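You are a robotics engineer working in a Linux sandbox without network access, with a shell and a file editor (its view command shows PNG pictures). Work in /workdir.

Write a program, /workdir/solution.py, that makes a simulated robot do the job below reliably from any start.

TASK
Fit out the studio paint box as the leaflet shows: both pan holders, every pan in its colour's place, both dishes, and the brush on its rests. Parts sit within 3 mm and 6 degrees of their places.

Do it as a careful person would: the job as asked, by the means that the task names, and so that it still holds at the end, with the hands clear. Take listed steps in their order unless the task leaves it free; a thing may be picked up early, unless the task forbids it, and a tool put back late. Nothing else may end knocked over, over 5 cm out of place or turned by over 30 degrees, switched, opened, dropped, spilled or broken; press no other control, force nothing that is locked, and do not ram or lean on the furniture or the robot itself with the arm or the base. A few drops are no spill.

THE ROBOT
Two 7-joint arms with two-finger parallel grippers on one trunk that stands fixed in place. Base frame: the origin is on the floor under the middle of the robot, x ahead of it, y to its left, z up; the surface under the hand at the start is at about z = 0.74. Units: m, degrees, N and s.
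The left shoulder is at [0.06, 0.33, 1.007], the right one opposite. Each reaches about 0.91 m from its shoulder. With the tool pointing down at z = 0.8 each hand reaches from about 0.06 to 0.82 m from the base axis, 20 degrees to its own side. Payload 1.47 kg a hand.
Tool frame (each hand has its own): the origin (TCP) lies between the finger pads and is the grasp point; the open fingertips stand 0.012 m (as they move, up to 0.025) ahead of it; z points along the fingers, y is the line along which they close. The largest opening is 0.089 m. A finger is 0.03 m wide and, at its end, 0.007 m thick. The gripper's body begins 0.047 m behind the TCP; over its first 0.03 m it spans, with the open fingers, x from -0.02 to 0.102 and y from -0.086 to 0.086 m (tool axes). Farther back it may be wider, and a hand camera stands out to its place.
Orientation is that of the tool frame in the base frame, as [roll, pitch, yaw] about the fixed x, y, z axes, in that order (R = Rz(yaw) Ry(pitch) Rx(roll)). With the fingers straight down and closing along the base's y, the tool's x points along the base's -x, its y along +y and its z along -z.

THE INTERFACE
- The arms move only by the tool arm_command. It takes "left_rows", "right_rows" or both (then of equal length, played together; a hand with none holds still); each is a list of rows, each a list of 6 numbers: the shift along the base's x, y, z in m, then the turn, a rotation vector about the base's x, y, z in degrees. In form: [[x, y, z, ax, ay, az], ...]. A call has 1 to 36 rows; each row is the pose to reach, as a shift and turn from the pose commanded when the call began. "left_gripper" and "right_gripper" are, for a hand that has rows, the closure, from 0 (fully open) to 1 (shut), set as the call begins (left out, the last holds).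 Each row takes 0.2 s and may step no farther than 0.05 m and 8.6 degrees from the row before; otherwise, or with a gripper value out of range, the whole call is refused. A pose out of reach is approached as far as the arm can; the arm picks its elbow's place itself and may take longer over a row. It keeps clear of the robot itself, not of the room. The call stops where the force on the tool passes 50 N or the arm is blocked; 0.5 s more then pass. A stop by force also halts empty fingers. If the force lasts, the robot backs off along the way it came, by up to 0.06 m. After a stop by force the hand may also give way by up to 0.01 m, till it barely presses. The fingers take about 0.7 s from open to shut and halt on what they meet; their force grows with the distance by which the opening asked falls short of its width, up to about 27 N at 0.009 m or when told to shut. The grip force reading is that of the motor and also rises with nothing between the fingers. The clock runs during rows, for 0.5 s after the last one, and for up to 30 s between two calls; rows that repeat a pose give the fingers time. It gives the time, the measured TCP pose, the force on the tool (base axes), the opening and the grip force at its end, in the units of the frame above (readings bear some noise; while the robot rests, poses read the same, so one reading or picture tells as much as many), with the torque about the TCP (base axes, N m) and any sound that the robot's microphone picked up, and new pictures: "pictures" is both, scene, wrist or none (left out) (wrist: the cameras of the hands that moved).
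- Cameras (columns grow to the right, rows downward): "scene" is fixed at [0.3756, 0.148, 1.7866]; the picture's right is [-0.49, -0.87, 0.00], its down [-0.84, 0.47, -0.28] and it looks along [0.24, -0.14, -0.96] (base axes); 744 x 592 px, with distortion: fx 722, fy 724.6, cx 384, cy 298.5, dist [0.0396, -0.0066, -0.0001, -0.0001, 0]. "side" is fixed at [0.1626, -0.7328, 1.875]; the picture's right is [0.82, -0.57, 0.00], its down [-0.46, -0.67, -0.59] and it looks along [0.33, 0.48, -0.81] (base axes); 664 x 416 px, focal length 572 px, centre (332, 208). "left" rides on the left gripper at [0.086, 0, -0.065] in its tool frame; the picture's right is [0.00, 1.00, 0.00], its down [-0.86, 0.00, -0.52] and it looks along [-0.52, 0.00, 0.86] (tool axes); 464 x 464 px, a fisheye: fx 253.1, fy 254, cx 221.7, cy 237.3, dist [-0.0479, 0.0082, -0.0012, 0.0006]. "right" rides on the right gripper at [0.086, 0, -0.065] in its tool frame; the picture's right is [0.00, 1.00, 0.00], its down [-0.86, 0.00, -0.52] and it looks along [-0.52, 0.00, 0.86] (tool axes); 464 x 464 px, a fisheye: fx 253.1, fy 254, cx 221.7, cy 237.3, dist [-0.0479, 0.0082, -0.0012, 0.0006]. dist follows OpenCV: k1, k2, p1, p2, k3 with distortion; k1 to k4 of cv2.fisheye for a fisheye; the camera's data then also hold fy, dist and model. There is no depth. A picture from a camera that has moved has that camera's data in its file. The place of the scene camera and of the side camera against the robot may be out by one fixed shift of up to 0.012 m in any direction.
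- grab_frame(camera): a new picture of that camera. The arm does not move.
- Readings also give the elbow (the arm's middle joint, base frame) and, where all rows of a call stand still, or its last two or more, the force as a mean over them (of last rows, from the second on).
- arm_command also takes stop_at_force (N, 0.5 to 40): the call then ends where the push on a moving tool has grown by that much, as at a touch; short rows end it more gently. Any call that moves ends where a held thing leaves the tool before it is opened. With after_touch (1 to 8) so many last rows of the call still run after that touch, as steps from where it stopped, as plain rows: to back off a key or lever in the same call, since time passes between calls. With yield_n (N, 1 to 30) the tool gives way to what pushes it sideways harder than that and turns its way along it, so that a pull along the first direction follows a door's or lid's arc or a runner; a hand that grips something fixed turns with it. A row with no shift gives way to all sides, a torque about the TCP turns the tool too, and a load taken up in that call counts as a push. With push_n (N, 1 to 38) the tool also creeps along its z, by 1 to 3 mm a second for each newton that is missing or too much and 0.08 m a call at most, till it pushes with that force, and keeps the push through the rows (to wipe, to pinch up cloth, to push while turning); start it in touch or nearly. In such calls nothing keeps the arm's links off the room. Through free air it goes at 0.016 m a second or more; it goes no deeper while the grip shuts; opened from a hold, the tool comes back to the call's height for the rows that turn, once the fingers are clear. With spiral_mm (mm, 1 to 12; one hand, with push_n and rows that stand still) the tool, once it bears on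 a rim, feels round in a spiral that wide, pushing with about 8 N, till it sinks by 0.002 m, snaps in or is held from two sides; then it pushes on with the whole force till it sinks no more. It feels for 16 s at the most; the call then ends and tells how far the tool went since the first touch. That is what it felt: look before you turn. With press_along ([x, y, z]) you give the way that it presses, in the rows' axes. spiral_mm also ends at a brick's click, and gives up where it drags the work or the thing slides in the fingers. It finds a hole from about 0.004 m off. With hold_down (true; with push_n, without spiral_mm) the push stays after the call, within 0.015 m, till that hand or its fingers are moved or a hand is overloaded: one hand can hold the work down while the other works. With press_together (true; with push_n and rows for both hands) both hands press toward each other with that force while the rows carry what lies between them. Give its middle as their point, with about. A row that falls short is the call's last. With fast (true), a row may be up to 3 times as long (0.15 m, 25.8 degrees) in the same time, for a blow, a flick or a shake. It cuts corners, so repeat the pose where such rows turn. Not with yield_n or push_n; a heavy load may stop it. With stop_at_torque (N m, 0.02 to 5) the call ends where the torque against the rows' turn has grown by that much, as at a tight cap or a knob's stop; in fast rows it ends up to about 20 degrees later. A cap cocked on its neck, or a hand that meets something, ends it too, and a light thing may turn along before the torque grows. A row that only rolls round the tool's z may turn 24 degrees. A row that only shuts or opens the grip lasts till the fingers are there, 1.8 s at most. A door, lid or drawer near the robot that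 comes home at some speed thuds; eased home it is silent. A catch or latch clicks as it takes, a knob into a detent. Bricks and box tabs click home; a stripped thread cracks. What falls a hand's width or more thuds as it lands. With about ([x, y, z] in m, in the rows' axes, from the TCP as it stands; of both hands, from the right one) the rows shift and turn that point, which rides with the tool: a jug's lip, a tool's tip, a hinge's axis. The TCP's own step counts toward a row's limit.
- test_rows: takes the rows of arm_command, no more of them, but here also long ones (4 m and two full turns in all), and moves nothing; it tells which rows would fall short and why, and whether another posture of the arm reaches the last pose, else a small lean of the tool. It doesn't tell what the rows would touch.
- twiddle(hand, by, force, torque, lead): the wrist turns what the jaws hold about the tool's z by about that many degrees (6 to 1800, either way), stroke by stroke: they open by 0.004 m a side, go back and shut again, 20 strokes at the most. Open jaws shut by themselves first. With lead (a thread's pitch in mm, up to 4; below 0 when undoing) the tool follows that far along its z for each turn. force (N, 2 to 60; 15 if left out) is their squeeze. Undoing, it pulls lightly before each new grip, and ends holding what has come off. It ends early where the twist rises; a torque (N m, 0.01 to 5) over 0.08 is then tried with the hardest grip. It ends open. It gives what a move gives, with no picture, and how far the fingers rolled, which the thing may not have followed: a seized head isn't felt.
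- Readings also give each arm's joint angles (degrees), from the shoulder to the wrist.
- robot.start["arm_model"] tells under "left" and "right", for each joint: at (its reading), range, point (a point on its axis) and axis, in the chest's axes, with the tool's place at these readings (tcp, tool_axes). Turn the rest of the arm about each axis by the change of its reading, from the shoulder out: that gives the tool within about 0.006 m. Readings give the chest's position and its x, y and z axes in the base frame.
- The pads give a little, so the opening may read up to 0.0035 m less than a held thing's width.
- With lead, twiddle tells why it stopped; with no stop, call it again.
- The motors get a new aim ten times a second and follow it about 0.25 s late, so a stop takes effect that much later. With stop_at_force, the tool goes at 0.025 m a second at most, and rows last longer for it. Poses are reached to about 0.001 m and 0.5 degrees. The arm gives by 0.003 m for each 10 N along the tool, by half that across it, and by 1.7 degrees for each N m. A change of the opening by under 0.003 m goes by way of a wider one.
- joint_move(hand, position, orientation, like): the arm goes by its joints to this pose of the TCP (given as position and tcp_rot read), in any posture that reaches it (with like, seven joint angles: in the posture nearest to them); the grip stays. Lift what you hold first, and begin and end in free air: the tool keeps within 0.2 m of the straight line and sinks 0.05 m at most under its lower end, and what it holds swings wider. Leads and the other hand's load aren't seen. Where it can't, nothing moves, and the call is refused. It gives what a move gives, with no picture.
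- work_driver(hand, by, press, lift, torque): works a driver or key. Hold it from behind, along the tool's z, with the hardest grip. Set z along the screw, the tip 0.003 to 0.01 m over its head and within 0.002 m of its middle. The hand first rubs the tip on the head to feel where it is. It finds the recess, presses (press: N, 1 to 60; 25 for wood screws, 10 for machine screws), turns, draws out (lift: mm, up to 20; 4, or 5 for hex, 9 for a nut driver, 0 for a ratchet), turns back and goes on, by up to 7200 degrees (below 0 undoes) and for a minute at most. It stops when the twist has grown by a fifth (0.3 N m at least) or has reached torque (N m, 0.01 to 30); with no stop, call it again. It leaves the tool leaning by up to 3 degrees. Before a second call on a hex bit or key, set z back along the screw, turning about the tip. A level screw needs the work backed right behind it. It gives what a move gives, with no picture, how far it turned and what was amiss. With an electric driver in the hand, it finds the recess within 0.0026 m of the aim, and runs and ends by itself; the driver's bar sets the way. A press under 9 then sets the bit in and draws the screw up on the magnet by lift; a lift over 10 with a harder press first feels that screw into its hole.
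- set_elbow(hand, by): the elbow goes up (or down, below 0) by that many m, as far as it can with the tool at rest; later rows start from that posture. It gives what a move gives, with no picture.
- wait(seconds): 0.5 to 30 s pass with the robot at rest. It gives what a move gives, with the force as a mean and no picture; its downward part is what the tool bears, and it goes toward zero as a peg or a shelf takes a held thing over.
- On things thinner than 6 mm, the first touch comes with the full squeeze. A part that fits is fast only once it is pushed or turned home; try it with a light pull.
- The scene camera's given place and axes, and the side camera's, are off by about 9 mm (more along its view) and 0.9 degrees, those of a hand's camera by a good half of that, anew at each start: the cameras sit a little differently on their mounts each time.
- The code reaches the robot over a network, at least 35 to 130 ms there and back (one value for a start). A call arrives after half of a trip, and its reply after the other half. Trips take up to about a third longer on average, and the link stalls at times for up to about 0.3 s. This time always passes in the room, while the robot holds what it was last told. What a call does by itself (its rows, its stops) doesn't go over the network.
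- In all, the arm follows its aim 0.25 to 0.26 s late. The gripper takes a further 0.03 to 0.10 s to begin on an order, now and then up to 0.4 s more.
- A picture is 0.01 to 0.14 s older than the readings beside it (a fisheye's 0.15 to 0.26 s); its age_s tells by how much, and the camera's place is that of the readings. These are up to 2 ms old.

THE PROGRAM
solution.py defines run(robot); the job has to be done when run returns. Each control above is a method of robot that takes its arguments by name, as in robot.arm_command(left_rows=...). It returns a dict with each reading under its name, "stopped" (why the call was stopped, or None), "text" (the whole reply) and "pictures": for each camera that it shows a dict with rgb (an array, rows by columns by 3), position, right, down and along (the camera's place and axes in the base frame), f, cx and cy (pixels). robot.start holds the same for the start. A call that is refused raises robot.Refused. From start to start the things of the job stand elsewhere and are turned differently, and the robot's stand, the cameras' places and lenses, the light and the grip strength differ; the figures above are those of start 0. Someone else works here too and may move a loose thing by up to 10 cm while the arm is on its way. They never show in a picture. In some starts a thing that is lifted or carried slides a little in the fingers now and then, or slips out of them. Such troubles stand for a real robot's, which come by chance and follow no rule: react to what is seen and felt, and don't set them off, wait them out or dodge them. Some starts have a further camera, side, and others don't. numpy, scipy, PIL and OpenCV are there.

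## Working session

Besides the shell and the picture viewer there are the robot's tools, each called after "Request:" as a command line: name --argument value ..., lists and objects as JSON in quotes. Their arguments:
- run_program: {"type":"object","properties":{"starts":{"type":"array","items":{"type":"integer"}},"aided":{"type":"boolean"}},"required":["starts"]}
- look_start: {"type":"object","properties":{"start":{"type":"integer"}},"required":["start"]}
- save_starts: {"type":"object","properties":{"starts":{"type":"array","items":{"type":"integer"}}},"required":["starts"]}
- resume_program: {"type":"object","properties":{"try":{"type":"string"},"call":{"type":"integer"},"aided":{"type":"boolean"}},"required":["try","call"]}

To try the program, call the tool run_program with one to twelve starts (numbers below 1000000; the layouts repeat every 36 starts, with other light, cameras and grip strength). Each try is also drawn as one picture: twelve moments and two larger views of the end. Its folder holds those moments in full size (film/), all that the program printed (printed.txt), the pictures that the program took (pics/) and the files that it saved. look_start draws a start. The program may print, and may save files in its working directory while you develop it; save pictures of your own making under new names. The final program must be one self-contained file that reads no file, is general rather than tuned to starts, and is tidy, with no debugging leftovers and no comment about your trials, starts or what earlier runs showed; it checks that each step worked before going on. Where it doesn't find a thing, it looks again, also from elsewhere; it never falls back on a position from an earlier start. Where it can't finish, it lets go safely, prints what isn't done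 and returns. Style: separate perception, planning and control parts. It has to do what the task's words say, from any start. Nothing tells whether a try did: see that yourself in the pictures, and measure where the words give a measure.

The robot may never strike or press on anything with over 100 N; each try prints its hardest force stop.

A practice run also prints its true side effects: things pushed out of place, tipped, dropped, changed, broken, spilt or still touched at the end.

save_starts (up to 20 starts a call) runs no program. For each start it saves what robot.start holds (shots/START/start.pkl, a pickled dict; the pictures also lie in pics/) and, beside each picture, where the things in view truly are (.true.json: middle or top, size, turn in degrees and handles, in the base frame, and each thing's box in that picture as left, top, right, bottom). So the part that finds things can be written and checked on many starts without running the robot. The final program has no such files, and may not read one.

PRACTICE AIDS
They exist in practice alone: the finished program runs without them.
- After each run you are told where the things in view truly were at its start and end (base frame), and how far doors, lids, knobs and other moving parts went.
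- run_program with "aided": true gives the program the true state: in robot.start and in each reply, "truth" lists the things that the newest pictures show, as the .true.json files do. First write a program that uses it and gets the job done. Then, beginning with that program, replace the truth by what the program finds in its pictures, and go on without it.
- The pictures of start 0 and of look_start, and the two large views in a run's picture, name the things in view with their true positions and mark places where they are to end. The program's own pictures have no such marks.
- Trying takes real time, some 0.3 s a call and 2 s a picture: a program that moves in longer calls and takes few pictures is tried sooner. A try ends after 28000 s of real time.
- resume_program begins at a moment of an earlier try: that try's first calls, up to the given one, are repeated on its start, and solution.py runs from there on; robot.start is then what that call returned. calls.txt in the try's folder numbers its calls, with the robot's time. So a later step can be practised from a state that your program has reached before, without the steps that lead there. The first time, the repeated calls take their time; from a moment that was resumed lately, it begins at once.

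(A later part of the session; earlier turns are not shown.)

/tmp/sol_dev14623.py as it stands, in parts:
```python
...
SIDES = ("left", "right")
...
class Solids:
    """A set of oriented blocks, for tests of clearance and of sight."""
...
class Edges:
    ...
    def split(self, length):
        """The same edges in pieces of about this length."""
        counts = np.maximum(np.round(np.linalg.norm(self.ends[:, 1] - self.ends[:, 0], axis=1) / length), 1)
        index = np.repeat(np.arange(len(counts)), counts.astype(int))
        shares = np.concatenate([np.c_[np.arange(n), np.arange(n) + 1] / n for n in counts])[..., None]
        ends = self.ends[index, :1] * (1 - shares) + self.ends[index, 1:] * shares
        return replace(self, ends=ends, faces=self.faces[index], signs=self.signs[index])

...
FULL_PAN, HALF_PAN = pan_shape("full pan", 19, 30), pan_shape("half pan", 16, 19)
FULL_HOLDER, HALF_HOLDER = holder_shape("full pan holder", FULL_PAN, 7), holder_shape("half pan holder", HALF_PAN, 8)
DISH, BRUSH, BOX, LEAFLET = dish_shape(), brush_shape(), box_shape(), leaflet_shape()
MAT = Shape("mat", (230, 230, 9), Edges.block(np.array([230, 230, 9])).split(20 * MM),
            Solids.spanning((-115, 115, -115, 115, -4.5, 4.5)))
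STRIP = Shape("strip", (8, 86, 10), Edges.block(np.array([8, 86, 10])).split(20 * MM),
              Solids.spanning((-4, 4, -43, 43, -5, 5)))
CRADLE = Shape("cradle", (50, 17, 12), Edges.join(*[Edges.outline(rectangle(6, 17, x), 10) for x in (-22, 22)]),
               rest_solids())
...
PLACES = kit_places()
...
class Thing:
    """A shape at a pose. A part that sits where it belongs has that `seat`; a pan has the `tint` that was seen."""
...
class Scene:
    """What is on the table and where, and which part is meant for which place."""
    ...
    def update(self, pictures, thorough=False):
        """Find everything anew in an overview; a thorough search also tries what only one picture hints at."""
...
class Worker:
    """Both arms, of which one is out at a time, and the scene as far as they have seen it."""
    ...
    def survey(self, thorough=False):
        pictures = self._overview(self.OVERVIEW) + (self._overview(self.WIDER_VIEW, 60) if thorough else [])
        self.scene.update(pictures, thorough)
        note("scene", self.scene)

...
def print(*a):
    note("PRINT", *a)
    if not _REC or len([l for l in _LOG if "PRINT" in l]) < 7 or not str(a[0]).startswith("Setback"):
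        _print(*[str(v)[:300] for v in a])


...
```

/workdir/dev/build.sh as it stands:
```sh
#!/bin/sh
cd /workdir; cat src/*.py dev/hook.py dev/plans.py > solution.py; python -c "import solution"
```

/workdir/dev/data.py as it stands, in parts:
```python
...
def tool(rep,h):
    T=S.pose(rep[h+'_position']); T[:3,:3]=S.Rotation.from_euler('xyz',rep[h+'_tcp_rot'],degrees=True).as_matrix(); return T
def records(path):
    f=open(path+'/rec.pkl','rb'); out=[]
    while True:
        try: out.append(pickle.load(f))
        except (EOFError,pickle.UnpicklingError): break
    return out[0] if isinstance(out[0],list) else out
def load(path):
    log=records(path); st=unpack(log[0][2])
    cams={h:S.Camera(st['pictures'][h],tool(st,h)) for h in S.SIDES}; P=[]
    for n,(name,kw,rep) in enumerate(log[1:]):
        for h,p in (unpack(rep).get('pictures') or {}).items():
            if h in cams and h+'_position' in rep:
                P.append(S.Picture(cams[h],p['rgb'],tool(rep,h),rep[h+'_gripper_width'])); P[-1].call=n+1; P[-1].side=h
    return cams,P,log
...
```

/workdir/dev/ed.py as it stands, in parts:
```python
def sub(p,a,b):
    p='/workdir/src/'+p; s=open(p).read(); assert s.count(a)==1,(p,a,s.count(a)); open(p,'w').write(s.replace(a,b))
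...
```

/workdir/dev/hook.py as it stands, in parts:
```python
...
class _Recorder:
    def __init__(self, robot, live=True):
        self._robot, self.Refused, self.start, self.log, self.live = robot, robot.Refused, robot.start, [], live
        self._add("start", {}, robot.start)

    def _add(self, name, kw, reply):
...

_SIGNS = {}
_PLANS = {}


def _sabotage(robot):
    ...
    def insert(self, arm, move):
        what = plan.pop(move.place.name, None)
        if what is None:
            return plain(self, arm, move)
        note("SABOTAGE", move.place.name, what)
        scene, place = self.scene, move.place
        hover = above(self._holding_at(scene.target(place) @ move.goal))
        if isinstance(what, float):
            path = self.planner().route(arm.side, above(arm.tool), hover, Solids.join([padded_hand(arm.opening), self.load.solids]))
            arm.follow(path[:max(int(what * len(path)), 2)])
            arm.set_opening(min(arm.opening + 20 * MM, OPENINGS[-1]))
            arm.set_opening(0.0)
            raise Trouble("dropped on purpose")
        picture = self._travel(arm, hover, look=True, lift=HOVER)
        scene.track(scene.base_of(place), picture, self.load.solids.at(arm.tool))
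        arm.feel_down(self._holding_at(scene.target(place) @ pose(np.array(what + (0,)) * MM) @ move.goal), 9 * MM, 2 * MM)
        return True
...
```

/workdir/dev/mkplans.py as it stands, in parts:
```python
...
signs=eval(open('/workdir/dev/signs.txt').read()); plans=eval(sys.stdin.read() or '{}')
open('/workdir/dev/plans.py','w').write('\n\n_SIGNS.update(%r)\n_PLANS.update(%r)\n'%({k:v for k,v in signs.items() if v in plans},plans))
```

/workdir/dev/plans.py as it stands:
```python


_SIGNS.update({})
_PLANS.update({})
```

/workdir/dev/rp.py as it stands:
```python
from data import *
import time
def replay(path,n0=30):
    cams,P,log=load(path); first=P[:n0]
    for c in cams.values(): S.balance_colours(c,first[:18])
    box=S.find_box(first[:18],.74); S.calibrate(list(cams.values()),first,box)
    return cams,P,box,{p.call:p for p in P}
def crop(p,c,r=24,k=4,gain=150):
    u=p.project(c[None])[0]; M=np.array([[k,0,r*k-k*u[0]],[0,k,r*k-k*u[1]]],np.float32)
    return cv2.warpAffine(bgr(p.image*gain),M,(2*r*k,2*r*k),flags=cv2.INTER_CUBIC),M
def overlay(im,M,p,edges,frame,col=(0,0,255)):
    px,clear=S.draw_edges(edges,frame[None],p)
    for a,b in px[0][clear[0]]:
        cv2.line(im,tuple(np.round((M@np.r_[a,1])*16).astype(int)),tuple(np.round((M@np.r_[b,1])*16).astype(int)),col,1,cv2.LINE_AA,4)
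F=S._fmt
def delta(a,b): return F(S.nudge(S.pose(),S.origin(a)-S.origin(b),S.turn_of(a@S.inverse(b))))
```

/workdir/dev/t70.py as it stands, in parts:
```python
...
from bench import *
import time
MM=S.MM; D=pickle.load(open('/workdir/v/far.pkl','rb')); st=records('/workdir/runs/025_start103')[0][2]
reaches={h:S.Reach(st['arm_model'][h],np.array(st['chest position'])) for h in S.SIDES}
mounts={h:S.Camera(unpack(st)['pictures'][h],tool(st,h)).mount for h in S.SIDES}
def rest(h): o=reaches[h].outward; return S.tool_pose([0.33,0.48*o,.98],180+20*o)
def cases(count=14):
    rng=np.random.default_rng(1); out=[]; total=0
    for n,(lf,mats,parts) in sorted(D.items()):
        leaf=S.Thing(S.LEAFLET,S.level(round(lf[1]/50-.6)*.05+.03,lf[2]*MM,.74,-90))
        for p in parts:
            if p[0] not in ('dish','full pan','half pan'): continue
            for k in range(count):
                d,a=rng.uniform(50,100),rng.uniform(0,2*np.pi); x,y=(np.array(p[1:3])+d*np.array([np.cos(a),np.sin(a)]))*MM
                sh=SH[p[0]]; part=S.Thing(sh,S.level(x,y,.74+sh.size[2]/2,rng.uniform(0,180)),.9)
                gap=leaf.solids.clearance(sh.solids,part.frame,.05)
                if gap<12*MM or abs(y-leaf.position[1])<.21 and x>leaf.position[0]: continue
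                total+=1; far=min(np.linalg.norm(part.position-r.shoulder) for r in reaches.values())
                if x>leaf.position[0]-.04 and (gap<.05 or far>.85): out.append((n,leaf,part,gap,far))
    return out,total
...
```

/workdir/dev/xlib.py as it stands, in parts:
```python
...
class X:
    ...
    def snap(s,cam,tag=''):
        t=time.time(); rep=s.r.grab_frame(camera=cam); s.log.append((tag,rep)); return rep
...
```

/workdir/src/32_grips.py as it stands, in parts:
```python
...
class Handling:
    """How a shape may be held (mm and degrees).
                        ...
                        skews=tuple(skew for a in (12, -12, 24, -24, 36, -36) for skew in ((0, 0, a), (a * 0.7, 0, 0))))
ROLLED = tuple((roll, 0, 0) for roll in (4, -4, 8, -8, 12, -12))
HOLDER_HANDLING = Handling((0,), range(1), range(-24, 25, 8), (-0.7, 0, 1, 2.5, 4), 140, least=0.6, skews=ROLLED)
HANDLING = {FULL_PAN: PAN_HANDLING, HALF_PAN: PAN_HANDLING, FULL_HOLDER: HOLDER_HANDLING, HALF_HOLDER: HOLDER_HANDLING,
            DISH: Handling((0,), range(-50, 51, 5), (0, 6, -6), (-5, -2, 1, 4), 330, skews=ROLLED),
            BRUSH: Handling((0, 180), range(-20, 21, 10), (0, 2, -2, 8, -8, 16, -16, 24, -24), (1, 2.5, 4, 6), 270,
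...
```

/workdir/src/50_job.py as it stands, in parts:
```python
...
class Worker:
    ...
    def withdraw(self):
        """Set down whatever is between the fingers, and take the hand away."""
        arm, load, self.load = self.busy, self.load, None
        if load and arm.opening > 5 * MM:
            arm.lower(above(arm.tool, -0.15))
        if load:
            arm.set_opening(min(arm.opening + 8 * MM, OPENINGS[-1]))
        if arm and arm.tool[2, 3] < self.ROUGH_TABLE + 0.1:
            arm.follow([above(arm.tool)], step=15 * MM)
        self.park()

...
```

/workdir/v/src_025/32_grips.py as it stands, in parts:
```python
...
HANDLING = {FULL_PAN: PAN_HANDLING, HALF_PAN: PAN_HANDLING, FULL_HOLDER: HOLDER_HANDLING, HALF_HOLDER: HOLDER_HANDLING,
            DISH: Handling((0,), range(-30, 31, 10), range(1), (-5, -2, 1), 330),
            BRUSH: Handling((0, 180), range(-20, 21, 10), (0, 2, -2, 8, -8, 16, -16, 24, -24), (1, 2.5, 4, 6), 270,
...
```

```bash
cd /workdir && cp -r src v/src_026 && cp dev/plans.py v/src_026/99_plans.txt
```

```text
(no output)
```

Request:
resume_program --try "025_start103" --call 271

```text
start 103: the program ran to its end; ended at 754 s after 0 calls; force stops 0; side effects: none; picture: runs/026_start103/film.png
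truly, at the start (base frame, m): studio paint box middle [0.564, -0.001, 0.755], turned -94.0 degrees; full pan holder middle [0.678, 0.262, 0.77], turned -90.0 degrees; yellow full pan middle [0.733, -0.056, 0.745], turned -126.0 degrees; orange full pan middle [0.442, 0.359, 0.745], turned -141.0 degrees; red full pan middle [0.373, 0.133, 0.745], turned -101.0 degrees; pink full pan middle [0.622, 0.285, 0.754], turned 39.0 degrees; purple full pan middle [0.696, 0.041, 0.745], turned -148.0 degrees; blue full pan middle [0.463, 0.208, 0.745], turned -70.0 degrees; green full pan middle [0.563, 0.339, 0.754], turned 66.0 degrees; half pan holder middle [0.74, 0.262, 0.77], turned -90.0 degrees; cream half pan middle [0.338, -0.159, 0.745], turned 127.0 degrees; gold half pan middle [0.494, -0.381, 0.745], turned -174.0 degrees; brown half pan middle [0.715, -0.397, 0.745], turned -7.0 degrees; green half pan middle [0.564, -0.148, 0.754], turned 93.0 degrees; teal half pan middle [0.451, -0.149, 0.745], turned 98.0 degrees; blue half pan middle [0.594, -0.405, 0.745], turned -6.0 degrees
truly, at the end (base frame, m): studio paint box middle [0.564, -0.001, 0.755], turned -94.0 degrees; full pan holder middle [0.62, -0.006, 0.765], turned -94.0 degrees; yellow full pan middle [0.626, 0.073, 0.763], turned -94.0 degrees; orange full pan middle [0.624, 0.047, 0.763], turned 86.0 degrees; red full pan middle [0.622, 0.02, 0.763], turned -94.0 degrees; pink full pan middle [0.62, -0.006, 0.763], turned -94.0 degrees; purple full pan middle [0.618, -0.032, 0.763], turned 85.0 degrees; blue full pan middle [0.616, -0.058, 0.763], turned -94.0 degrees; green full pan middle [0.614, -0.085, 0.763], turned -94.0 degrees; half pan holder middle [0.569, -0.001, 0.765], turned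 -94.0 degrees; cream half pan middle [0.575, 0.079, 0.763], turned 85.0 degrees; gold half pan middle [0.573, 0.056, 0.763], turned -94.0 degrees; brown half pan middle [0.571, 0.033, 0.763], turned -94.0 degrees; green half pan middle [0.57, 0.01, 0.763], turned -94.0 degrees; teal half pan middle [0.568, -0.013, 0.763], turned -94.0 degrees; blue half pan middle [0.567, -0.036, 0.763], turned 86.0 degrees
Traceback (most recent call last):
  File "solution.py", line 2485, in run
    _plain_run(_REC)
    ~~~~~~~~~~^^^^^^
  File "solution.py", line 2363, in run
    empty = Job(robot).work()
            ~~~^^^^^^^
  File "solution.py", line 2262, in __init__
    self.worker = Worker(robot)
                  ~~~~~~^^^^^^^
  File "solution.py", line 1999, in __init__
    self.arms = {side: Arm(robot, side) for side in SIDES}
                       ~~~^^^^^^^^^^^^^
  File "solution.py", line 1892, in __init__
    self.camera = Camera(robot.start["pictures"][side], self.tool)
                         ~~~~~~~~~~~~~~~~~~~~~~~^^^^^^
KeyError: 'left'

calls 1 real 0s cpu 0s
```

```bash
cd /workdir/dev && python - <<'E'
from bench import *
st=records('/workdir/runs/025_start103')[0][2]
open('/workdir/dev/plans.py','w').write("\n\n_SIGNS.update({})\n_PLANS.update({})\n_RESUME = %r\n"%{k:st[k] for k in ('arm_model','chest position')})
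s=open('hook.py').read()
s=s.replace('''        self._add("start", {}, robot.start)
''','''        if live and len(self.start.get("pictures") or {}) < 3:
            self.start = dict(_RESUME, **self.start)
            self.start["pictures"] = {side: robot.grab_frame(camera=side)["pictures"][side] for side in SIDES}
        self._add("start", {}, self.start)
''').replace('_SIGNS = {}\n','_SIGNS = {}\n_RESUME = {}\n')
open('hook.py','w').write(s)
E
cd /workdir; cut -c1-300 dev/plans.py; sh dev/build.sh; cp -r src v/src_027; cp dev/plans.py v/src_027/99_plans.txt
```

```text
_SIGNS.update({})
_PLANS.update({})
_RESUME = {'arm_model': {'left': {'at': [42.45, -11.39, -14.75, 113.85, -2.95, 77.19, -151.34], 'range': [[-175.0, 175.0], [-116.0, 118.0], [-175.0, 175.0], [-3.0, 181.0], [-175.0, 175.0], [-95.0, 178.0], [-175.0, 175.0]], 'point': [[0.06, 0.33, 0.0], [0.06, 0.33, 0.0], [0.0173, 0.3691, 0.2872], [0.
```

Request:
resume_program --try "025_start103" --call 271

```text
start 103: the program ran to its end; ended at 1916 s after 520 calls; force stops 0; side effects: none; picture: runs/027_start103/film.png
truly, at the start (base frame, m): studio paint box middle [0.564, -0.001, 0.755], turned -94.0 degrees; full pan holder middle [0.678, 0.262, 0.77], turned -90.0 degrees; yellow full pan middle [0.733, -0.056, 0.745], turned -126.0 degrees; orange full pan middle [0.442, 0.359, 0.745], turned -141.0 degrees; red full pan middle [0.373, 0.133, 0.745], turned -101.0 degrees; pink full pan middle [0.622, 0.285, 0.754], turned 39.0 degrees; purple full pan middle [0.696, 0.041, 0.745], turned -148.0 degrees; blue full pan middle [0.463, 0.208, 0.745], turned -70.0 degrees; green full pan middle [0.563, 0.339, 0.754], turned 66.0 degrees; half pan holder middle [0.74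, 0.262, 0.77], turned -90.0 degrees; cream half pan middle [0.338, -0.159, 0.745], turned 127.0 degrees; gold half pan middle [0.494, -0.381, 0.745], turned -174.0 degrees; brown half pan middle [0.715, -0.397, 0.745], turned -7.0 degrees; green half pan middle [0.564, -0.148, 0.754], turned 93.0 degrees; teal half pan middle [0.451, -0.149, 0.745], turned 98.0 degrees; blue half pan middle [0.594, -0.405, 0.745], turned -6.0 degrees
truly, at the end (base frame, m): studio paint box middle [0.564, -0.001, 0.755], turned -94.0 degrees; full pan holder middle [0.62, -0.006, 0.765], turned -94.0 degrees; yellow full pan middle [0.626, 0.073, 0.763], turned -94.0 degrees; orange full pan middle [0.624, 0.047, 0.763], turned 86.0 degrees; red full pan middle [0.622, 0.02, 0.763], turned -94.0 degrees; pink full pan middle [0.62, -0.006, 0.763], turned -94.0 degrees; purple full pan middle [0.618, -0.032, 0.763], turned 85.0 degrees; blue full pan middle [0.616, -0.058, 0.763], turned -94.0 degrees; green full pan middle [0.614, -0.085, 0.763], turned -94.0 degrees; half pan holder middle [0.569, -0.001, 0.765], turned -94.0 degrees; cream half pan middle [0.575, 0.079, 0.763], turned 85.0 degrees; gold half pan middle [0.573, 0.056, 0.763], turned -94.0 degrees; brown half pan middle [0.571, 0.033, 0.763], turned -94.0 degrees; green half pan middle [0.57, 0.01, 0.763], turned -94.0 degrees; teal half pan middle [0.568, -0.013, 0.763], turned -94.0 degrees; blue half pan middle [0.567, -0.036, 0.763], turned 86.0 degrees
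Setback: the box or the leaflet is nowhere to be seen.
Setback: the box or the leaflet is nowhere to be seen.
Setback: the box or the leaflet is nowhere to be seen.
Setback: the box or the leaflet is nowhere to be seen.
Setback: the box or the leaflet is nowhere to be seen.
Setback: the box or the leaflet is nowhere to be seen.
Not done: full pan holder, half pan holder, full pan 1, full pan 2, full pan 3, full pan 4, full pan 5, full pan 6, full pan 7, half pan 1, half pan 2, half pan 3, half pan 4, half pan 5, half pan 6, half pan 7, half pan 8, dish 1, dish 2, brush.
calls 519 real 1088s cpu 39s
```

```bash
cd /workdir && cat dev/bench.py dev/snap.py src/20_camera.py; ls runs/025_start103
```

```text
"""Recorded perception steps (snap.pkl) as live objects of the current source."""
from rp import *
cv2.setNumThreads(1)
SH={s.name:s for s in (S.FULL_PAN,S.HALF_PAN,S.FULL_HOLDER,S.HALF_HOLDER,S.DISH,S.BRUSH,S.BOX,S.LEAFLET,S.MAT,S.STRIP,S.CRADLE)}
PL={p.name:p for p in S.PLACES}
def thing(t): return S.Thing(SH[t[0]],t[1].copy(),t[2],t[3],PL.get(t[4]),t[5])
def scene(st):
    s=S.Scene(thing(st['box']),thing(st['leaflet']),{SH[k]:v for k,v in st['paints'].items()}); s.table=st['table']
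    s.mats,s.stands,s.parts=([thing(t) for t in st[k]] for k in ('mats','stands','parts')); s.clutter=S.Solids(*st['clutter']); return s
class Run:
    def __init__(s,name):
        s.name=name; s.start=int(name.split('start')[1]); d=pickle.load(open(f'/workdir/runs/{name}/snap.pkl','rb')); s.steps=d['steps']
        s.cams,P,s.log=load(f'/workdir/runs/{name}'); s.log=[(a,b,{k:v for k,v in c.items() if k!='pictures'}) for a,b,c in s.log]; s.C={p.call:p for p in P}
        for k,(m,b) in d['cams'].items(): s.cams[k].mount,s.cams[k].balance=m,b
    def live(s,step):
        sc=scene(step['before']); out=[]
        for a in step['args']:
            out.append({'box':lambda:sc.box,'part':lambda:sc.parts[a[1]],'place':lambda:PL[a[1]],'picture':lambda:s.C[a[1]],'solids':lambda:S.Solids(a[1],a[2]),'pictures':lambda:[s.C[c] for c in a[1]],'value':lambda:a[1]}[a[0]]())
        return sc,out
def runs(*pats):
    for pat in pats or ['0*']:
        for d in sorted(glob.glob(f'/workdir/runs/{pat}/snap.pkl')): yield Run(d.split('/')[-2])
def pan_edges(shape):
    l,w=shape.size[:2]/S.MM
    return S.Edges.join(shape.edges,S.Edges.outline(S.rectangle(l-2.6,w-2.6),5,sign=-1))
def gap(shape,a,b):
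    """largest corner distance (mm) between two poses of a block"""
    A,B=(S.transform(f,S.CORNERS*shape.size/2) for f in (a,b))
    return np.linalg.norm(A[:,None]-B,axis=2).min(1).max()/S.MM
"""Replay a recorded run with the source that made it; save the scene before each perception step."""
import sys,pickle,glob,importlib.util,os,numpy as np,cv2
run,srcdir=sys.argv[1],sys.argv[2]
src=''.join(open(f).read() for f in sorted(glob.glob(srcdir+'/*.py'))+['/workdir/dev/hook.py']+glob.glob(srcdir+'/99_plans.txt'))
path='/tmp/snap%d.py'%os.getpid(); open(path,'w').write(src)
spec=importlib.util.spec_from_file_location('old',path); S=importlib.util.module_from_spec(spec); sys.modules['old']=S; spec.loader.exec_module(S)
cv2.setNumThreads(1)
f=open(f'/workdir/runs/{run}/rec.pkl','rb'); log=[]
while True:
    try: log.append(pickle.load(f))
    except EOFError: break
def unpack(rep):
    rep=dict(rep)
    if rep.get('pictures'): rep['pictures']={k:dict(v,rgb=cv2.imdecode(v['rgb'],1)) for k,v in rep['pictures'].items()}
    return rep
class Done(BaseException): pass
class Fake:
    class Refused(Exception): pass
    def __init__(s): s.n=0; s.start=unpack(log[0][2])
    def __getattr__(s,name):
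        def call(**kw):
            s.n+=1
            if s.n>=len(log) or log[s.n][0]!=name or set(kw)!=set(log[s.n][1]): print('diverged/end at',s.n,len(log)); raise Done
            if 'refused' in log[s.n][2]: raise s.Refused(log[s.n][2]['refused'])
            return unpack(log[s.n][2])
        return call
R=Fake(); out=[]
def th(t): return (t.shape.name,t.frame.copy(),float(t.quality),t.tint,t.seat and t.seat.name,t.inspected)
def state(s): return dict(box=th(s.box),leaflet=th(s.leaflet),paints={k.name:v for k,v in s.paints.items()},table=s.table,mats=[th(t) for t in s.mats],stands=[th(t) for t in s.stands],parts=[th(t) for t in s.parts],clutter=(s.clutter.frames,s.clutter.halves))
oi=S.Picture.__init__
def init(s,*a): oi(s,*a); s.call=R.n
S.Picture.__init__=init
def conv(s,a):
    if isinstance(a,S.Thing): return ('box',) if a is s.box else ('part',s.parts.index(a))
    if isinstance(a,S.Place): return ('place',a.name)
    if isinstance(a,S.Picture): return ('picture',a.call)
    if isinstance(a,S.Solids): return ('solids',a.frames,a.halves)
    if isinstance(a,list): return ('pictures',[p.call for p in a])
    return ('value',a)
depth=[0]
def wrapm(name):
    o=getattr(S.Scene,name)
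    def m(s,*a,**k):
        rec=dict(kind=name,call=R.n,before=state(s),args=[conv(s,v) for v in a],kw=k) if not depth[0] else None
        depth[0]+=1
        try: r=o(s,*a,**k)
        finally: depth[0]-=1
        if rec: rec.update(result=r,after=state(s)); out.append(rec)
        return r
    setattr(S.Scene,name,m)
for n in ('track','confirm','match_again','update','check_kit'): wrapm(n)
S.Job.MOST_SETBACKS=8; S._sabotage(R); job=S.Job(R)
try: job.work()
except Done: pass
pickle.dump(dict(steps=out,cams={k:(a.camera.mount,a.camera.balance) for k,a in job.worker.arms.items()}),open(f'/workdir/runs/{run}/snap.pkl','wb'))
print(run,len(out),R.n,len(log))
# ----------------------------------------------------------------------------------------------
# Perception: the hand cameras
# ----------------------------------------------------------------------------------------------

class Camera:
    """A fisheye camera on a hand: its lens, its mount in the tool frame and its colour cast."""

    FIELD = 58.0

    def __init__(self, data, tool):
        self.focal = np.array([data["f"], data["fy"]], np.float32)
        self.centre = np.array([data["cx"], data["cy"]], np.float32)
        self.bend = np.array(data["dist"], np.float32)
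        self.shape = data["rgb"].shape[:2]
        frame = pose(data["position"])
        frame[:3, :3] = Rotation.from_matrix(np.c_[data["right"], data["down"], data["along"]]).as_matrix()
        self.mount = inverse(tool) @ frame
        self.balance = np.ones(3, np.float32)
        self._masks = {}

    def _stretch(self, angle):
        square = angle * angle
        k = self.bend
        return 1 + square * (k[0] + square * (k[1] + square * (k[2] + square * k[3])))

    def pixels(self, local):
        """Where points given in the camera's own frame appear."""
        radius = np.hypot(local[..., 0], local[..., 1]) + 1e-9
        angle = np.minimum(np.arctan2(radius, local[..., 2]), 1.5)
        return local[..., :2] * (angle * self._stretch(angle) / radius)[..., None] * self.focal + self.centre

    def rays(self, pixels):
        offset = (pixels - self.centre) / self.focal
        radius = np.linalg.norm(offset, axis=-1, keepdims=True) + 1e-9
        angle = radius
        for _ in range(6):
            angle = radius / self._stretch(angle)
        return np.concatenate([offset / radius * np.sin(angle), np.cos(angle)], -1)

    def mask(self, opening):
        """1 where the picture shows the room, 0 at its rim and where the hand is in the way."""
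        key = round(opening / MM)
        if key not in self._masks:
            rows, columns = self.shape
            rays = self.rays(np.stack(np.meshgrid(np.arange(0, columns, 2), np.arange(0, rows, 2)), -1) + 0.5)
            hand = Solids.join([finger_solids(opening).grown(0.8 * MM), HAND_BODY])
            hidden = hand.hide(origin(self.mount), transform(self.mount, rays.reshape(-1, 3)))
            free = ~hidden.reshape(rays.shape[:2]) & (rays[..., 2] > np.cos(np.radians(self.FIELD)))
            free = cv2.resize(free.astype(np.uint8), (columns, rows), interpolation=cv2.INTER_NEAREST)
            free = cv2.erode(free, np.ones((5, 5), np.uint8), borderValue=0)
            self._masks[key] = free.astype(np.float32)
        return self._masks[key]


def sample(image, pixels):
    """The image's values at these places, 0 outside it."""
    flat = np.ascontiguousarray(pixels, np.float32).reshape(-1, 2)
    padded = np.zeros((len(flat) // 1024 + 1, 1024, 2), np.float32)
    padded.reshape(-1, 2)[:len(flat)] = flat
    values = cv2.remap(image, padded, None, cv2.INTER_LINEAR)
    return values.reshape((-1,) + image.shape[2:])[:len(flat)].reshape(pixels.shape[:-1] + image.shape[2:])


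class Picture:
    """One picture of a hand camera, with the tool pose at which it was taken."""

    def __init__(self, camera, rgb, tool, opening):
        self.camera, self.rgb, self.tool, self.opening = camera, rgb, tool, opening

    @property
    def frame(self):
        return self.tool @ self.camera.mount

    @property
    def eye(self):
        return origin(self.frame)

    @property
    def image(self):
        return self.rgb * self.camera.balance

    def project(self, points):
        frame = self.frame.astype(points.dtype)
        return self.camera.pixels((points - origin(frame)) @ frame[:3, :3])

    def shows(self, pixels):
        return sample(self.camera.mask(self.opening), pixels) > 0.99


calls.txt
film
film.png
log.txt
pics
printed.txt
rec.pkl
solution.py
```

```bash
cd /workdir/dev && sed -i 's/lift=HOVER/lift=HOVER/' hook.py && time python snap.py 025_start103 /workdir/v/src_025 2>&1 | tail -2; cat > mkresume.py <<'E'
# mkresume RUN CALL : plans.py that restores the scene known at that call (dev only)
from bench import *
import base64
run,call=sys.argv[1],int(sys.argv[2]); st=records('/workdir/runs/'+run)[0][2]; d=pickle.load(open(f'/workdir/runs/{run}/snap.pkl','rb'))
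state=[s for s in d['steps'] if s['call']<=call][-1]['after']
blob=base64.b64encode(pickle.dumps((state,d['cams']))).decode()
open('/workdir/dev/plans.py','w').write('''

_RESUME = %r


def _restore(self):
    import base64
    st, cams = _pickle.loads(base64.b64decode(%r))
    SH = {s.name: s for s in (FULL_PAN, HALF_PAN, FULL_HOLDER, HALF_HOLDER, DISH, BRUSH, BOX, LEAFLET, MAT, STRIP, CRADLE)}
    PL = {p.name: p for p in PLACES}
    thing = lambda t: Thing(SH[t[0]], t[1].copy(), t[2], t[3], PL.get(t[4]), t[5])
    s = self.scene = Scene(thing(st['box']), thing(st['leaflet']), {SH[k]: v for k, v in st['paints'].items()})
    s.table = st['table']
    s.mats, s.stands, s.parts = ([thing(t) for t in st[k]] for k in ('mats', 'stands', 'parts'))
    s.clutter = Solids(*st['clutter'])
    for k, (m, b) in cams.items():
        self.arms[k].camera.mount, self.arms[k].camera.balance = m, b
    self.busy = min(self.arms.values(), key=lambda arm: abs(arm.tool[1, 3]))
    _AFTER(self)


def _AFTER(self):
    self.survey()


Worker.get_to_know = _restore
'''%({k:st[k] for k in ('arm_model','chest position')},blob))
E
python mkresume.py 025_start103 322; cd ..; sh dev/build.sh;  cp -r src v/src_028; cp dev/plans.py v/src_028/99_plans.txt; sed -n 328,346p runs/025_start103/log.txt | cut -c1-150; sed -n 318,326p runs/025_start103/calls.txt
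```

```text
Setback: no way was found to fill dish 1.
025_start103 95 485 486
319 tint half pan 7 [0.13 0.22 0.15 0.23 0.2  0.15 0.01 0.11]
319 confirm half pan 7 True 5 [-0.2 0.4 0.0|0.0 0.0 0.1] 0.73
319 tint half pan 8 [0.2  0.24 0.13 0.25 0.22 0.21 0.1  0.01]
319 confirm half pan 8 True 5 [-0.5 0.4 0.0|0.0 0.0 1.1] 1.01
319 confirm dish 2 True 5 [0.7 0.7 0.0|0.0 0.0 -0.8] 0.83
319 confirm brush True 5 [-0.4 0.4 0.0|0.0 0.0 -0.0] 0.71
319 scene 
   dish 1 <dish 917.3,-251.5,750.7 y-9 l0 q0.51>
   - <cradle 731.9,-261.5,750.0 y-90 l0 q1.00>
   - <strip 710.8,322.5,753.9 y90 l0 q0.81>
   - <strip 708.8,202.5,754.5 y90 l0 q0.79>
   - <mat 640.1,-261.9,743.9 y-0 l0 q0.91>
   - <mat 639.6,262.3,743.9 y0 l0 q0.84>
   - <box 563.4,-1.0,757.4 y-94 l0 q0.93>
   - <leaflet 780.0,-0.0,739.4 y-90 l0 q0.98>
   missing [] clutter 159
321 again <dish 917.3,-251.5,750.7 y-9 l0 q0.51> <dish 918.0,-252.3,751.9 y-12 l0 q0.81>
321 PRINT Setback: no way was found to fill dish 1.
369 box box [0.0 -0.2 0.0|0.0 0.0 -0.0] 0.63
318 858.8 s arm_command
319 861.2 s arm_command
320 878.8 s arm_command
321 882.6 s arm_command
322 884.3 s arm_command
323 887.7 s arm_command
324 889.5 s arm_command
325 891.5 s arm_command
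326 893.5 s arm_command
real	2m26.347s
user	2m39.869s
sys	0m2.642s
```

```bash
cd /workdir && sed -i 's/^    self.survey()$/    pass/' dev/plans.py && sh dev/build.sh && cp dev/plans.py v/src_028/99_plans.txt; tail -8 dev/plans.py
```

```text
    _AFTER(self)


def _AFTER(self):
    pass


Worker.get_to_know = _restore
```

Request:
resume_program --try "025_start103" --call 271

```text
start 103: the program ran to its end; ended at 880 s after 40 calls; force stops 0; side effects: none; picture: runs/028_start103/film.png
truly, at the start (base frame, m): studio paint box middle [0.564, -0.001, 0.755], turned -94.0 degrees; full pan holder middle [0.678, 0.262, 0.77], turned -90.0 degrees; yellow full pan middle [0.733, -0.056, 0.745], turned -126.0 degrees; orange full pan middle [0.442, 0.359, 0.745], turned -141.0 degrees; red full pan middle [0.373, 0.133, 0.745], turned -101.0 degrees; pink full pan middle [0.622, 0.285, 0.754], turned 39.0 degrees; purple full pan middle [0.696, 0.041, 0.745], turned -148.0 degrees; blue full pan middle [0.463, 0.208, 0.745], turned -70.0 degrees; green full pan middle [0.563, 0.339, 0.754], turned 66.0 degrees; half pan holder middle [0.74, 0.262, 0.77], turned -90.0 degrees; cream half pan middle [0.338, -0.159, 0.745], turned 127.0 degrees; gold half pan middle [0.494, -0.381, 0.745], turned -174.0 degrees; brown half pan middle [0.715, -0.397, 0.745], turned -7.0 degrees; green half pan middle [0.564, -0.148, 0.754], turned 93.0 degrees; teal half pan middle [0.451, -0.149, 0.745], turned 98.0 degrees; blue half pan middle [0.594, -0.405, 0.745], turned -6.0 degrees
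truly, at the end (base frame, m): studio paint box middle [0.564, -0.001, 0.755], turned -94.0 degrees; full pan holder middle [0.62, -0.006, 0.765], turned -94.0 degrees; yellow full pan middle [0.626, 0.073, 0.763], turned -94.0 degrees; orange full pan middle [0.624, 0.047, 0.763], turned 86.0 degrees; red full pan middle [0.622, 0.02, 0.763], turned -94.0 degrees; pink full pan middle [0.62, -0.006, 0.763], turned -94.0 degrees; purple full pan middle [0.618, -0.032, 0.763], turned 85.0 degrees; blue full pan middle [0.616, -0.058, 0.763], turned -94.0 degrees; green full pan middle [0.614, -0.085, 0.763], turned -94.0 degrees; half pan holder middle [0.569, -0.001, 0.765], turned -94.0 degrees; cream half pan middle [0.575, 0.079, 0.763], turned 85.0 degrees; gold half pan middle [0.573, 0.056, 0.763], turned -94.0 degrees; brown half pan middle [0.571, 0.033, 0.763], turned -94.0 degrees; green half pan middle [0.57, 0.01, 0.763], turned -94.0 degrees; teal half pan middle [0.568, -0.013, 0.763], turned -94.0 degrees; blue half pan middle [0.567, -0.036, 0.763], turned 86.0 degrees
The paint box is fitted out.
calls 39 real 91s cpu 12s
```

```bash
cd /workdir && grep -v "tint\|pan [0-9]\|proud . *pan\|proud half\|proud full" runs/028_start103/log.txt | cut -c1-220; ls runs/028_start103/pics | grep png | tr '\n' ' '; python - <<'E'
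import cv2,glob,numpy as np
fs=[f for f in sorted(glob.glob('/workdir/runs/028_start103/pics/*_right.png'))][1:10]
ims=[cv2.putText(cv2.imread(f),f.split('/')[-1],(4,14),0,.5,(0,0,255),1) for f in fs]
cv2.imwrite('/workdir/v/a.png',np.vstack([np.hstack(ims[i:i+3]) for i in range(0,9,3)]))
E
cd dev; python - <<'E'
from bench import *
for n,(a,b,c) in enumerate(records('/workdir/runs/028_start103')[:16]):
    print(n,a,np.round(np.array(c['right_position'])*1000,1),c['right_tcp_rot'],'w',c['right_gripper_width'],c['right_finger_force'],c['right_ft_force'],c.get('stopped'), c.get('sound'))
E
```

```text
0 carry right <dish 918.0,-252.3,751.9 y-12 l0 q0.81> -> aside[370.0 0.0 751.6|0.0 0.0 91.8] w5/19 lean52 cost8.54 tip[-18.5 -21.    3. ]
1 track dish [0.8 -0.4 0.0|0.0 0.0 0.0] 0.71
3 held [1.1 0.0 0.2|0.0 0.0 -0.0] 4.90
11 again <dish 370.1,-0.3,752.5 y92 l0 q0.81> <dish 370.2,-2.3,750.0 y-10 l0 q0.73>
11 carry left <dish 370.2,-2.3,750.0 y-10 l0 q0.73> -> dish 1 w54/68 lean0 cost0.11 tip[-0.  0. -1.]
13 track dish [0.8 -0.4 0.0|0.0 0.0 -0.7] 0.45
15 held [1.2 -0.0 0.1|-0.0 -0.1 0.0] 53.60
16 track box [-0.3 -0.1 0.0|0.0 0.0 -0.2] 0.78
18 insert [-0.0 -0.2 1.6|0.0 0.0 -0.1]
20 track box [0.7 -0.4 0.0|0.0 0.0 0.2] 0.76
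20 confirm dish 1 True 1 [-0.0 -1.0 0.0|0.0 0.0 -0.5] 0.90
36 box box [-0.4 0.4 0.0|0.0 0.0 0.0] 0.70
36 confirm full pan holder True 5 [0.6 0.6 0.0|0.0 0.0 -0.1] 0.75
36 confirm half pan holder True 5 [0.1 0.3 0.0|0.0 0.0 0.1] 0.79
36 proud dish 0.38 0.04 [0.2 -0.1 -0.1|-0.8 -0.9 -0.6]
36 confirm dish 2 True 5 [0.3 0.7 0.0|0.0 0.0 -1.3] 0.90
36 proud brush -0.44 0.03 [0.1 -0.1 -0.6|0.3 0.2 -0.0]
36 confirm brush True 5 [-0.6 0.2 0.0|0.0 0.0 -0.2] 0.75
36 proud dish -0.06 0.05 [-0.4 -0.3 -0.8|-1.0 1.3 -1.2]
36 confirm dish 1 True 5 [-0.1 0.6 0.0|0.0 0.0 -1.3] 0.86
38 PRINT The paint box is fitted out.
317_right.png 318_left.png 319_right.png 320_right.png 327_right.png 328_right.png 329_right.png 330_right.png 333_left.png 336_left.png 340_left.png 341_left.png 342_left.png 343_left.png 344_left.png 345_left.png 346_left.png 350_right.png 351_right.png 352_right.png 355_right.png 356_right.png 357_right.png 0 start [514.    2.3 832.2] [-179.9, 0.2, 85.6] w 0.0236 0.1 [0.3, 0.9, 0.1] None None
1 arm_command [ 915.5 -282.5  819.3] [-157.5, -47.7, -5.3] w 0.0188 0.0 [-0.5, 0.4, 0.7] None None
2 arm_command [ 914.6 -282.2  776.3] [-157.5, -47.7, -5.3] w 0.0188 0.0 [0.5, -0.1, -0.4] None None
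3 arm_command [ 914.6 -282.4  776.7] [-157.5, -47.7, -5.3] w 0.0049 21.2 [0.7, 0.0, 1.2] None None
4 arm_command [399.7   3.  817.9] [-157.1, -47.7, 98.5] w 0.0049 21.7 [-0.4, 0.1, -0.4] None None
5 arm_command [399.9   2.9 781.6] [-157.1, -47.7, 98.4] w 0.0049 21.5 [0.7, 0.1, 0.8] None None
6 arm_command [400.2   2.9 777.1] [-157.1, -47.7, 98.4] w 0.0049 21.3 [0.4, 0.1, 0.7] stopped in row 4 (right hand): the force on the tool changed by as much as was asked; the commanded pose now lies on the row's line, as far along as the tool got None
7 arm_command [400.2   2.9 777.1] [-157.1, -47.7, 98.4] w 0.0187 0.1 [-0.4, -0.3, 0.5] None None
8 arm_command [400.1   2.9 820. ] [-157.2, -47.6, 98.5] w 0.0187 0.0 [0.1, -0.4, -0.7] None None
9 arm_command [366.2  23.2 840.4] [180.0, 9.0, -63.1] w 0.0627 0.1 [0.1, -0.7, 0.3] None None
10 arm_command [349.1 -11.7 840.6] [-179.9, 8.9, 46.8] w 0.0627 0.1 [-0.1, 0.4, -1.0] None None
11 arm_command [387.9 -16.  840.6] [180.0, 8.9, 157.0] w 0.0627 0.2 [0.8, -0.4, -0.2] None None
12 arm_command [ 330.  -480.   980.3] [-179.8, -0.1, -20.2] w 0.0627 0.1 [-0.9, 0.0, -0.8] None None
13 arm_command [ 329.9 -479.7  980.1] [-179.9, -0.1, -20.1] w 0.0627 0.1 [-0.1, -0.4, -0.2] None None
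14 arm_command [ 329.8 -479.7  980. ] [-179.9, -0.1, -20.1] w 0.0627 0.0 [-0.3, 0.1, 0.4] None None
15 arm_command [ 329.9 -479.7  980. ] [-179.9, -0.1, -20.1] w 0.0627 0.1 [0.4, 0.2, -0.3] None None
```

View /workdir/v/a.png

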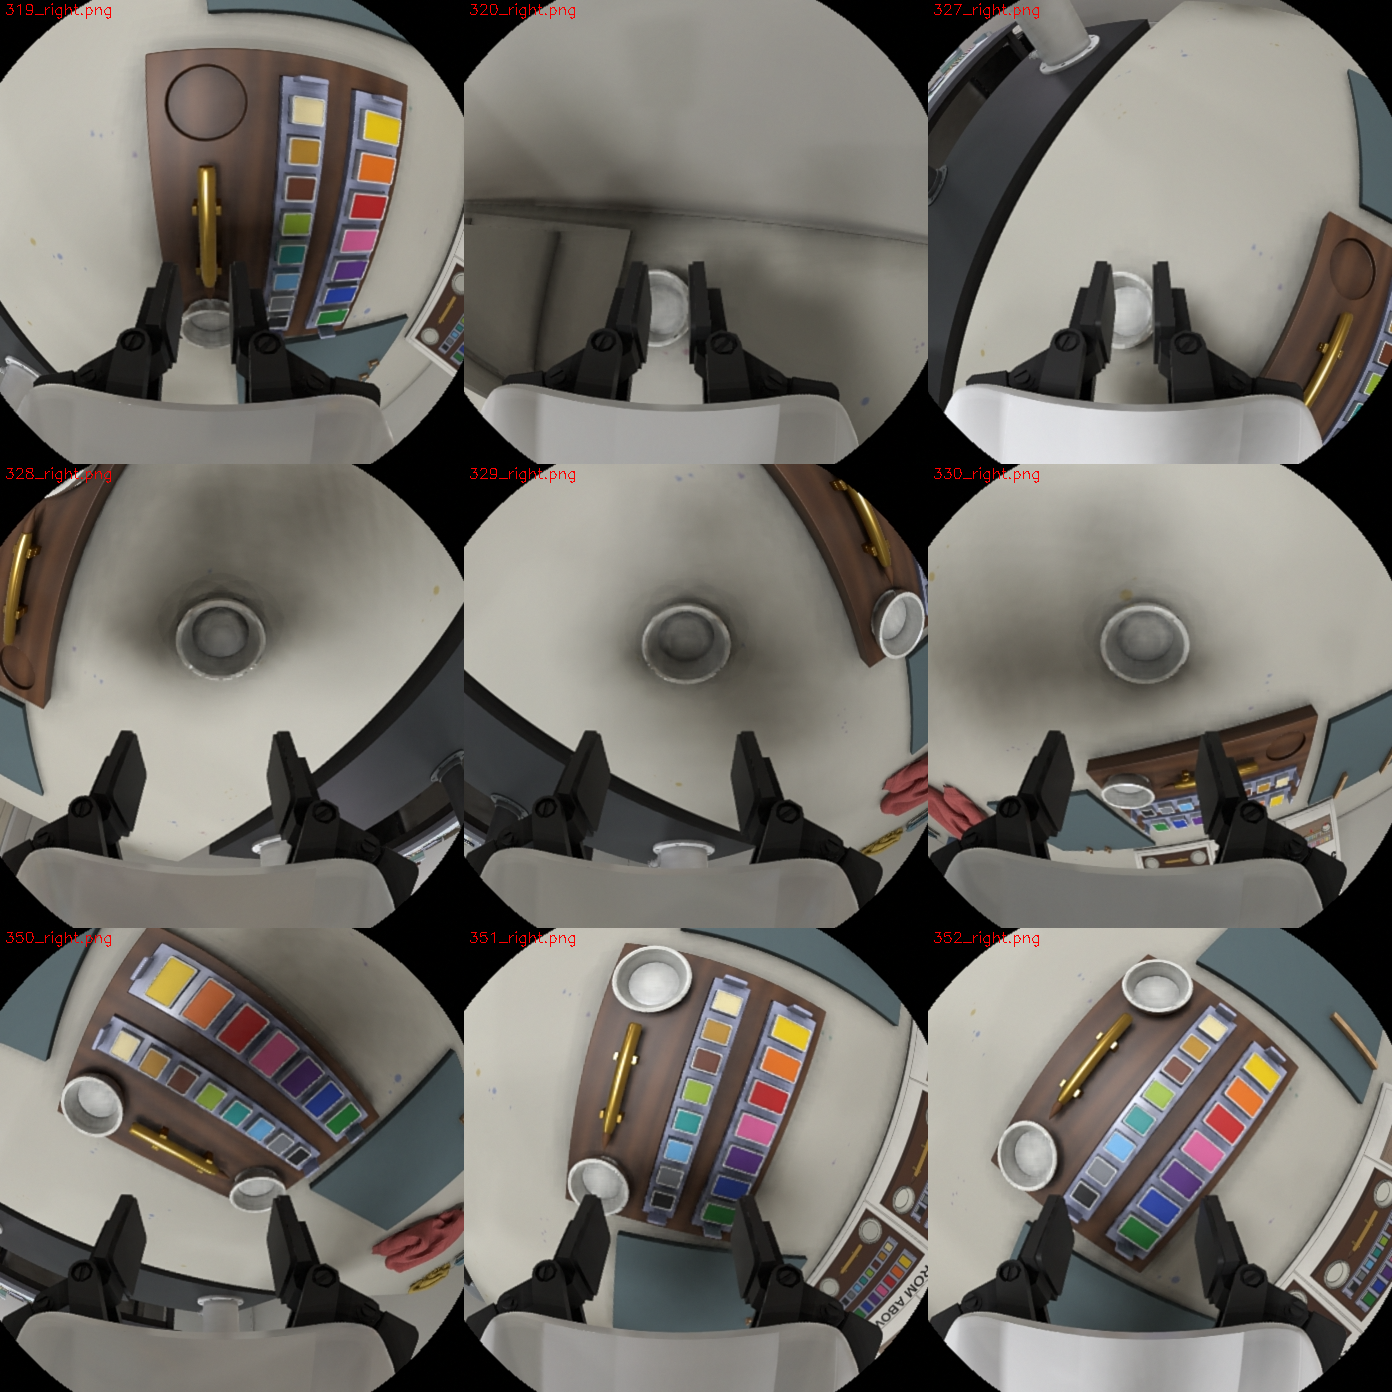

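```bash
cd /workdir/dev; printf '\n\n_SIGNS.update({})\n_PLANS.update({})\n' > plans.py; python - <<'E'
from ed import *
sub('32_grips.py','''ROLLED = tuple((roll, 0, 0) for roll in (4, -4, 8, -8, 12, -12))
HOLDER_HANDLING = Handling((0,), range(1), range(-24, 25, 8), (-0.7, 0, 1, 2.5, 4), 140, least=0.6, skews=ROLLED)''','''HOLDER_HANDLING = Handling((0,), range(1), range(-24, 25, 8), (-0.7, 0, 1, 2.5, 4), 140, least=0.6,
                           skews=tuple((roll, 0, 0) for roll in (4, -4, 8, -8, 12, -12)))''')
sub('32_grips.py','Handling((0,), range(-50, 51, 5), (0, 6, -6), (-5, -2, 1, 4), 330, skews=ROLLED)','Handling((0,), range(-30, 31, 10), range(1), (-5, -2, 1), 330)')
sub('50_job.py','if load and arm.opening > 5 * MM:','if load and arm.opening > 2 * MM:')
E
sh build.sh; sed -i 's/def cases(count=14)/def cases(count=int(os.environ.get("N",14)))/; s/^import time/import time,os/' t70.py; time N=50 python t70.py dish | cut -c1-200 | sed 's/right <dish[^>]*> -> //'
```

```text
196 hard of 28420 moves
16 <dish 950.2,-410.7,751.0 y99 l0 q0.90> leaf [ 830. -100.] gap 50 far 930 nomove  0s
{85: '69/69', 86: '13/13', 87: '8/8', 88: '26/26', 89: '11/11', 90: '19/19', 91: '15/15', 92: '5/6', 93: '0/2'}
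real	0m29.786s
user	0m29.762s
sys	0m0.093s
```

```bash
cd /workdir/dev && time timeout 500 python t70.py pan | cut -c1-220 | sed 's/\(right\|left\) <[^>]*> -> //'
```

```text
376 hard of 7934 moves
32 <half pan 900.9,-308.3,745.0 y70 l0 q0.90> leaf [780. -63.] gap 24 far 881 nomove  4s
29 <half pan 901.8,-299.0,745.0 y7 l0 q0.90> leaf [780. -50.] gap 27 far 882 nomove  4s
26 <half pan 908.5,-298.0,745.0 y143 l0 q0.90> leaf [780. -50.] gap 25 far 889 nomove  4s
29 <half pan 909.7,-295.4,745.0 y34 l0 q0.90> leaf [780. -50.] gap 22 far 890 nomove  4s
21 <half pan 908.7,-248.9,745.0 y46 l0 q0.90> leaf [780.  -0.] gap 25 far 892 nomove  4s
26 <half pan 912.5,-297.4,745.0 y169 l0 q0.90> leaf [780. -50.] gap 26 far 892 nomove  4s
28 <full pan 932.7,265.7,745.0 y13 l0 q0.90> leaf [780.   0.] gap 38 far 913 noroute ['aside[340.0 0.0 750.3|0.0 30.0 0.0', 'w30/49 lean48 cost12.31 tip[-9.   0.   1.5]']
34 <half pan 938.2,-341.0,745.0 y141 l0 q0.90> leaf [830. -81.] gap 37 far 916 nomove  4s
15 <full pan 932.4,203.5,745.0 y50 l0 q0.90> leaf [780. -50.] gap 26 far 920 nomove  4s
20 <half pan 930.3,-176.0,745.0 y167 l0 q0.90> leaf [780.  63.] gap 17 far 922 nomove  4s
13 <full pan 945.9,312.7,745.0 y86 l0 q0.90> leaf [830. -30.] gap 50 far 924 nomove  4s
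26 <full pan 944.3,224.0,745.0 y4 l0 q0.90> leaf [780. -50.] gap 30 far 928 nomove  4s
{85: '196/196', 86: '25/25', 87: '21/21', 88: '17/21', 89: '15/17', 90: '12/12', 91: '6/9', 92: '0/3', 93: '0/10'}
real	3m24.576s
user	3m24.185s
sys	0m0.254s
```

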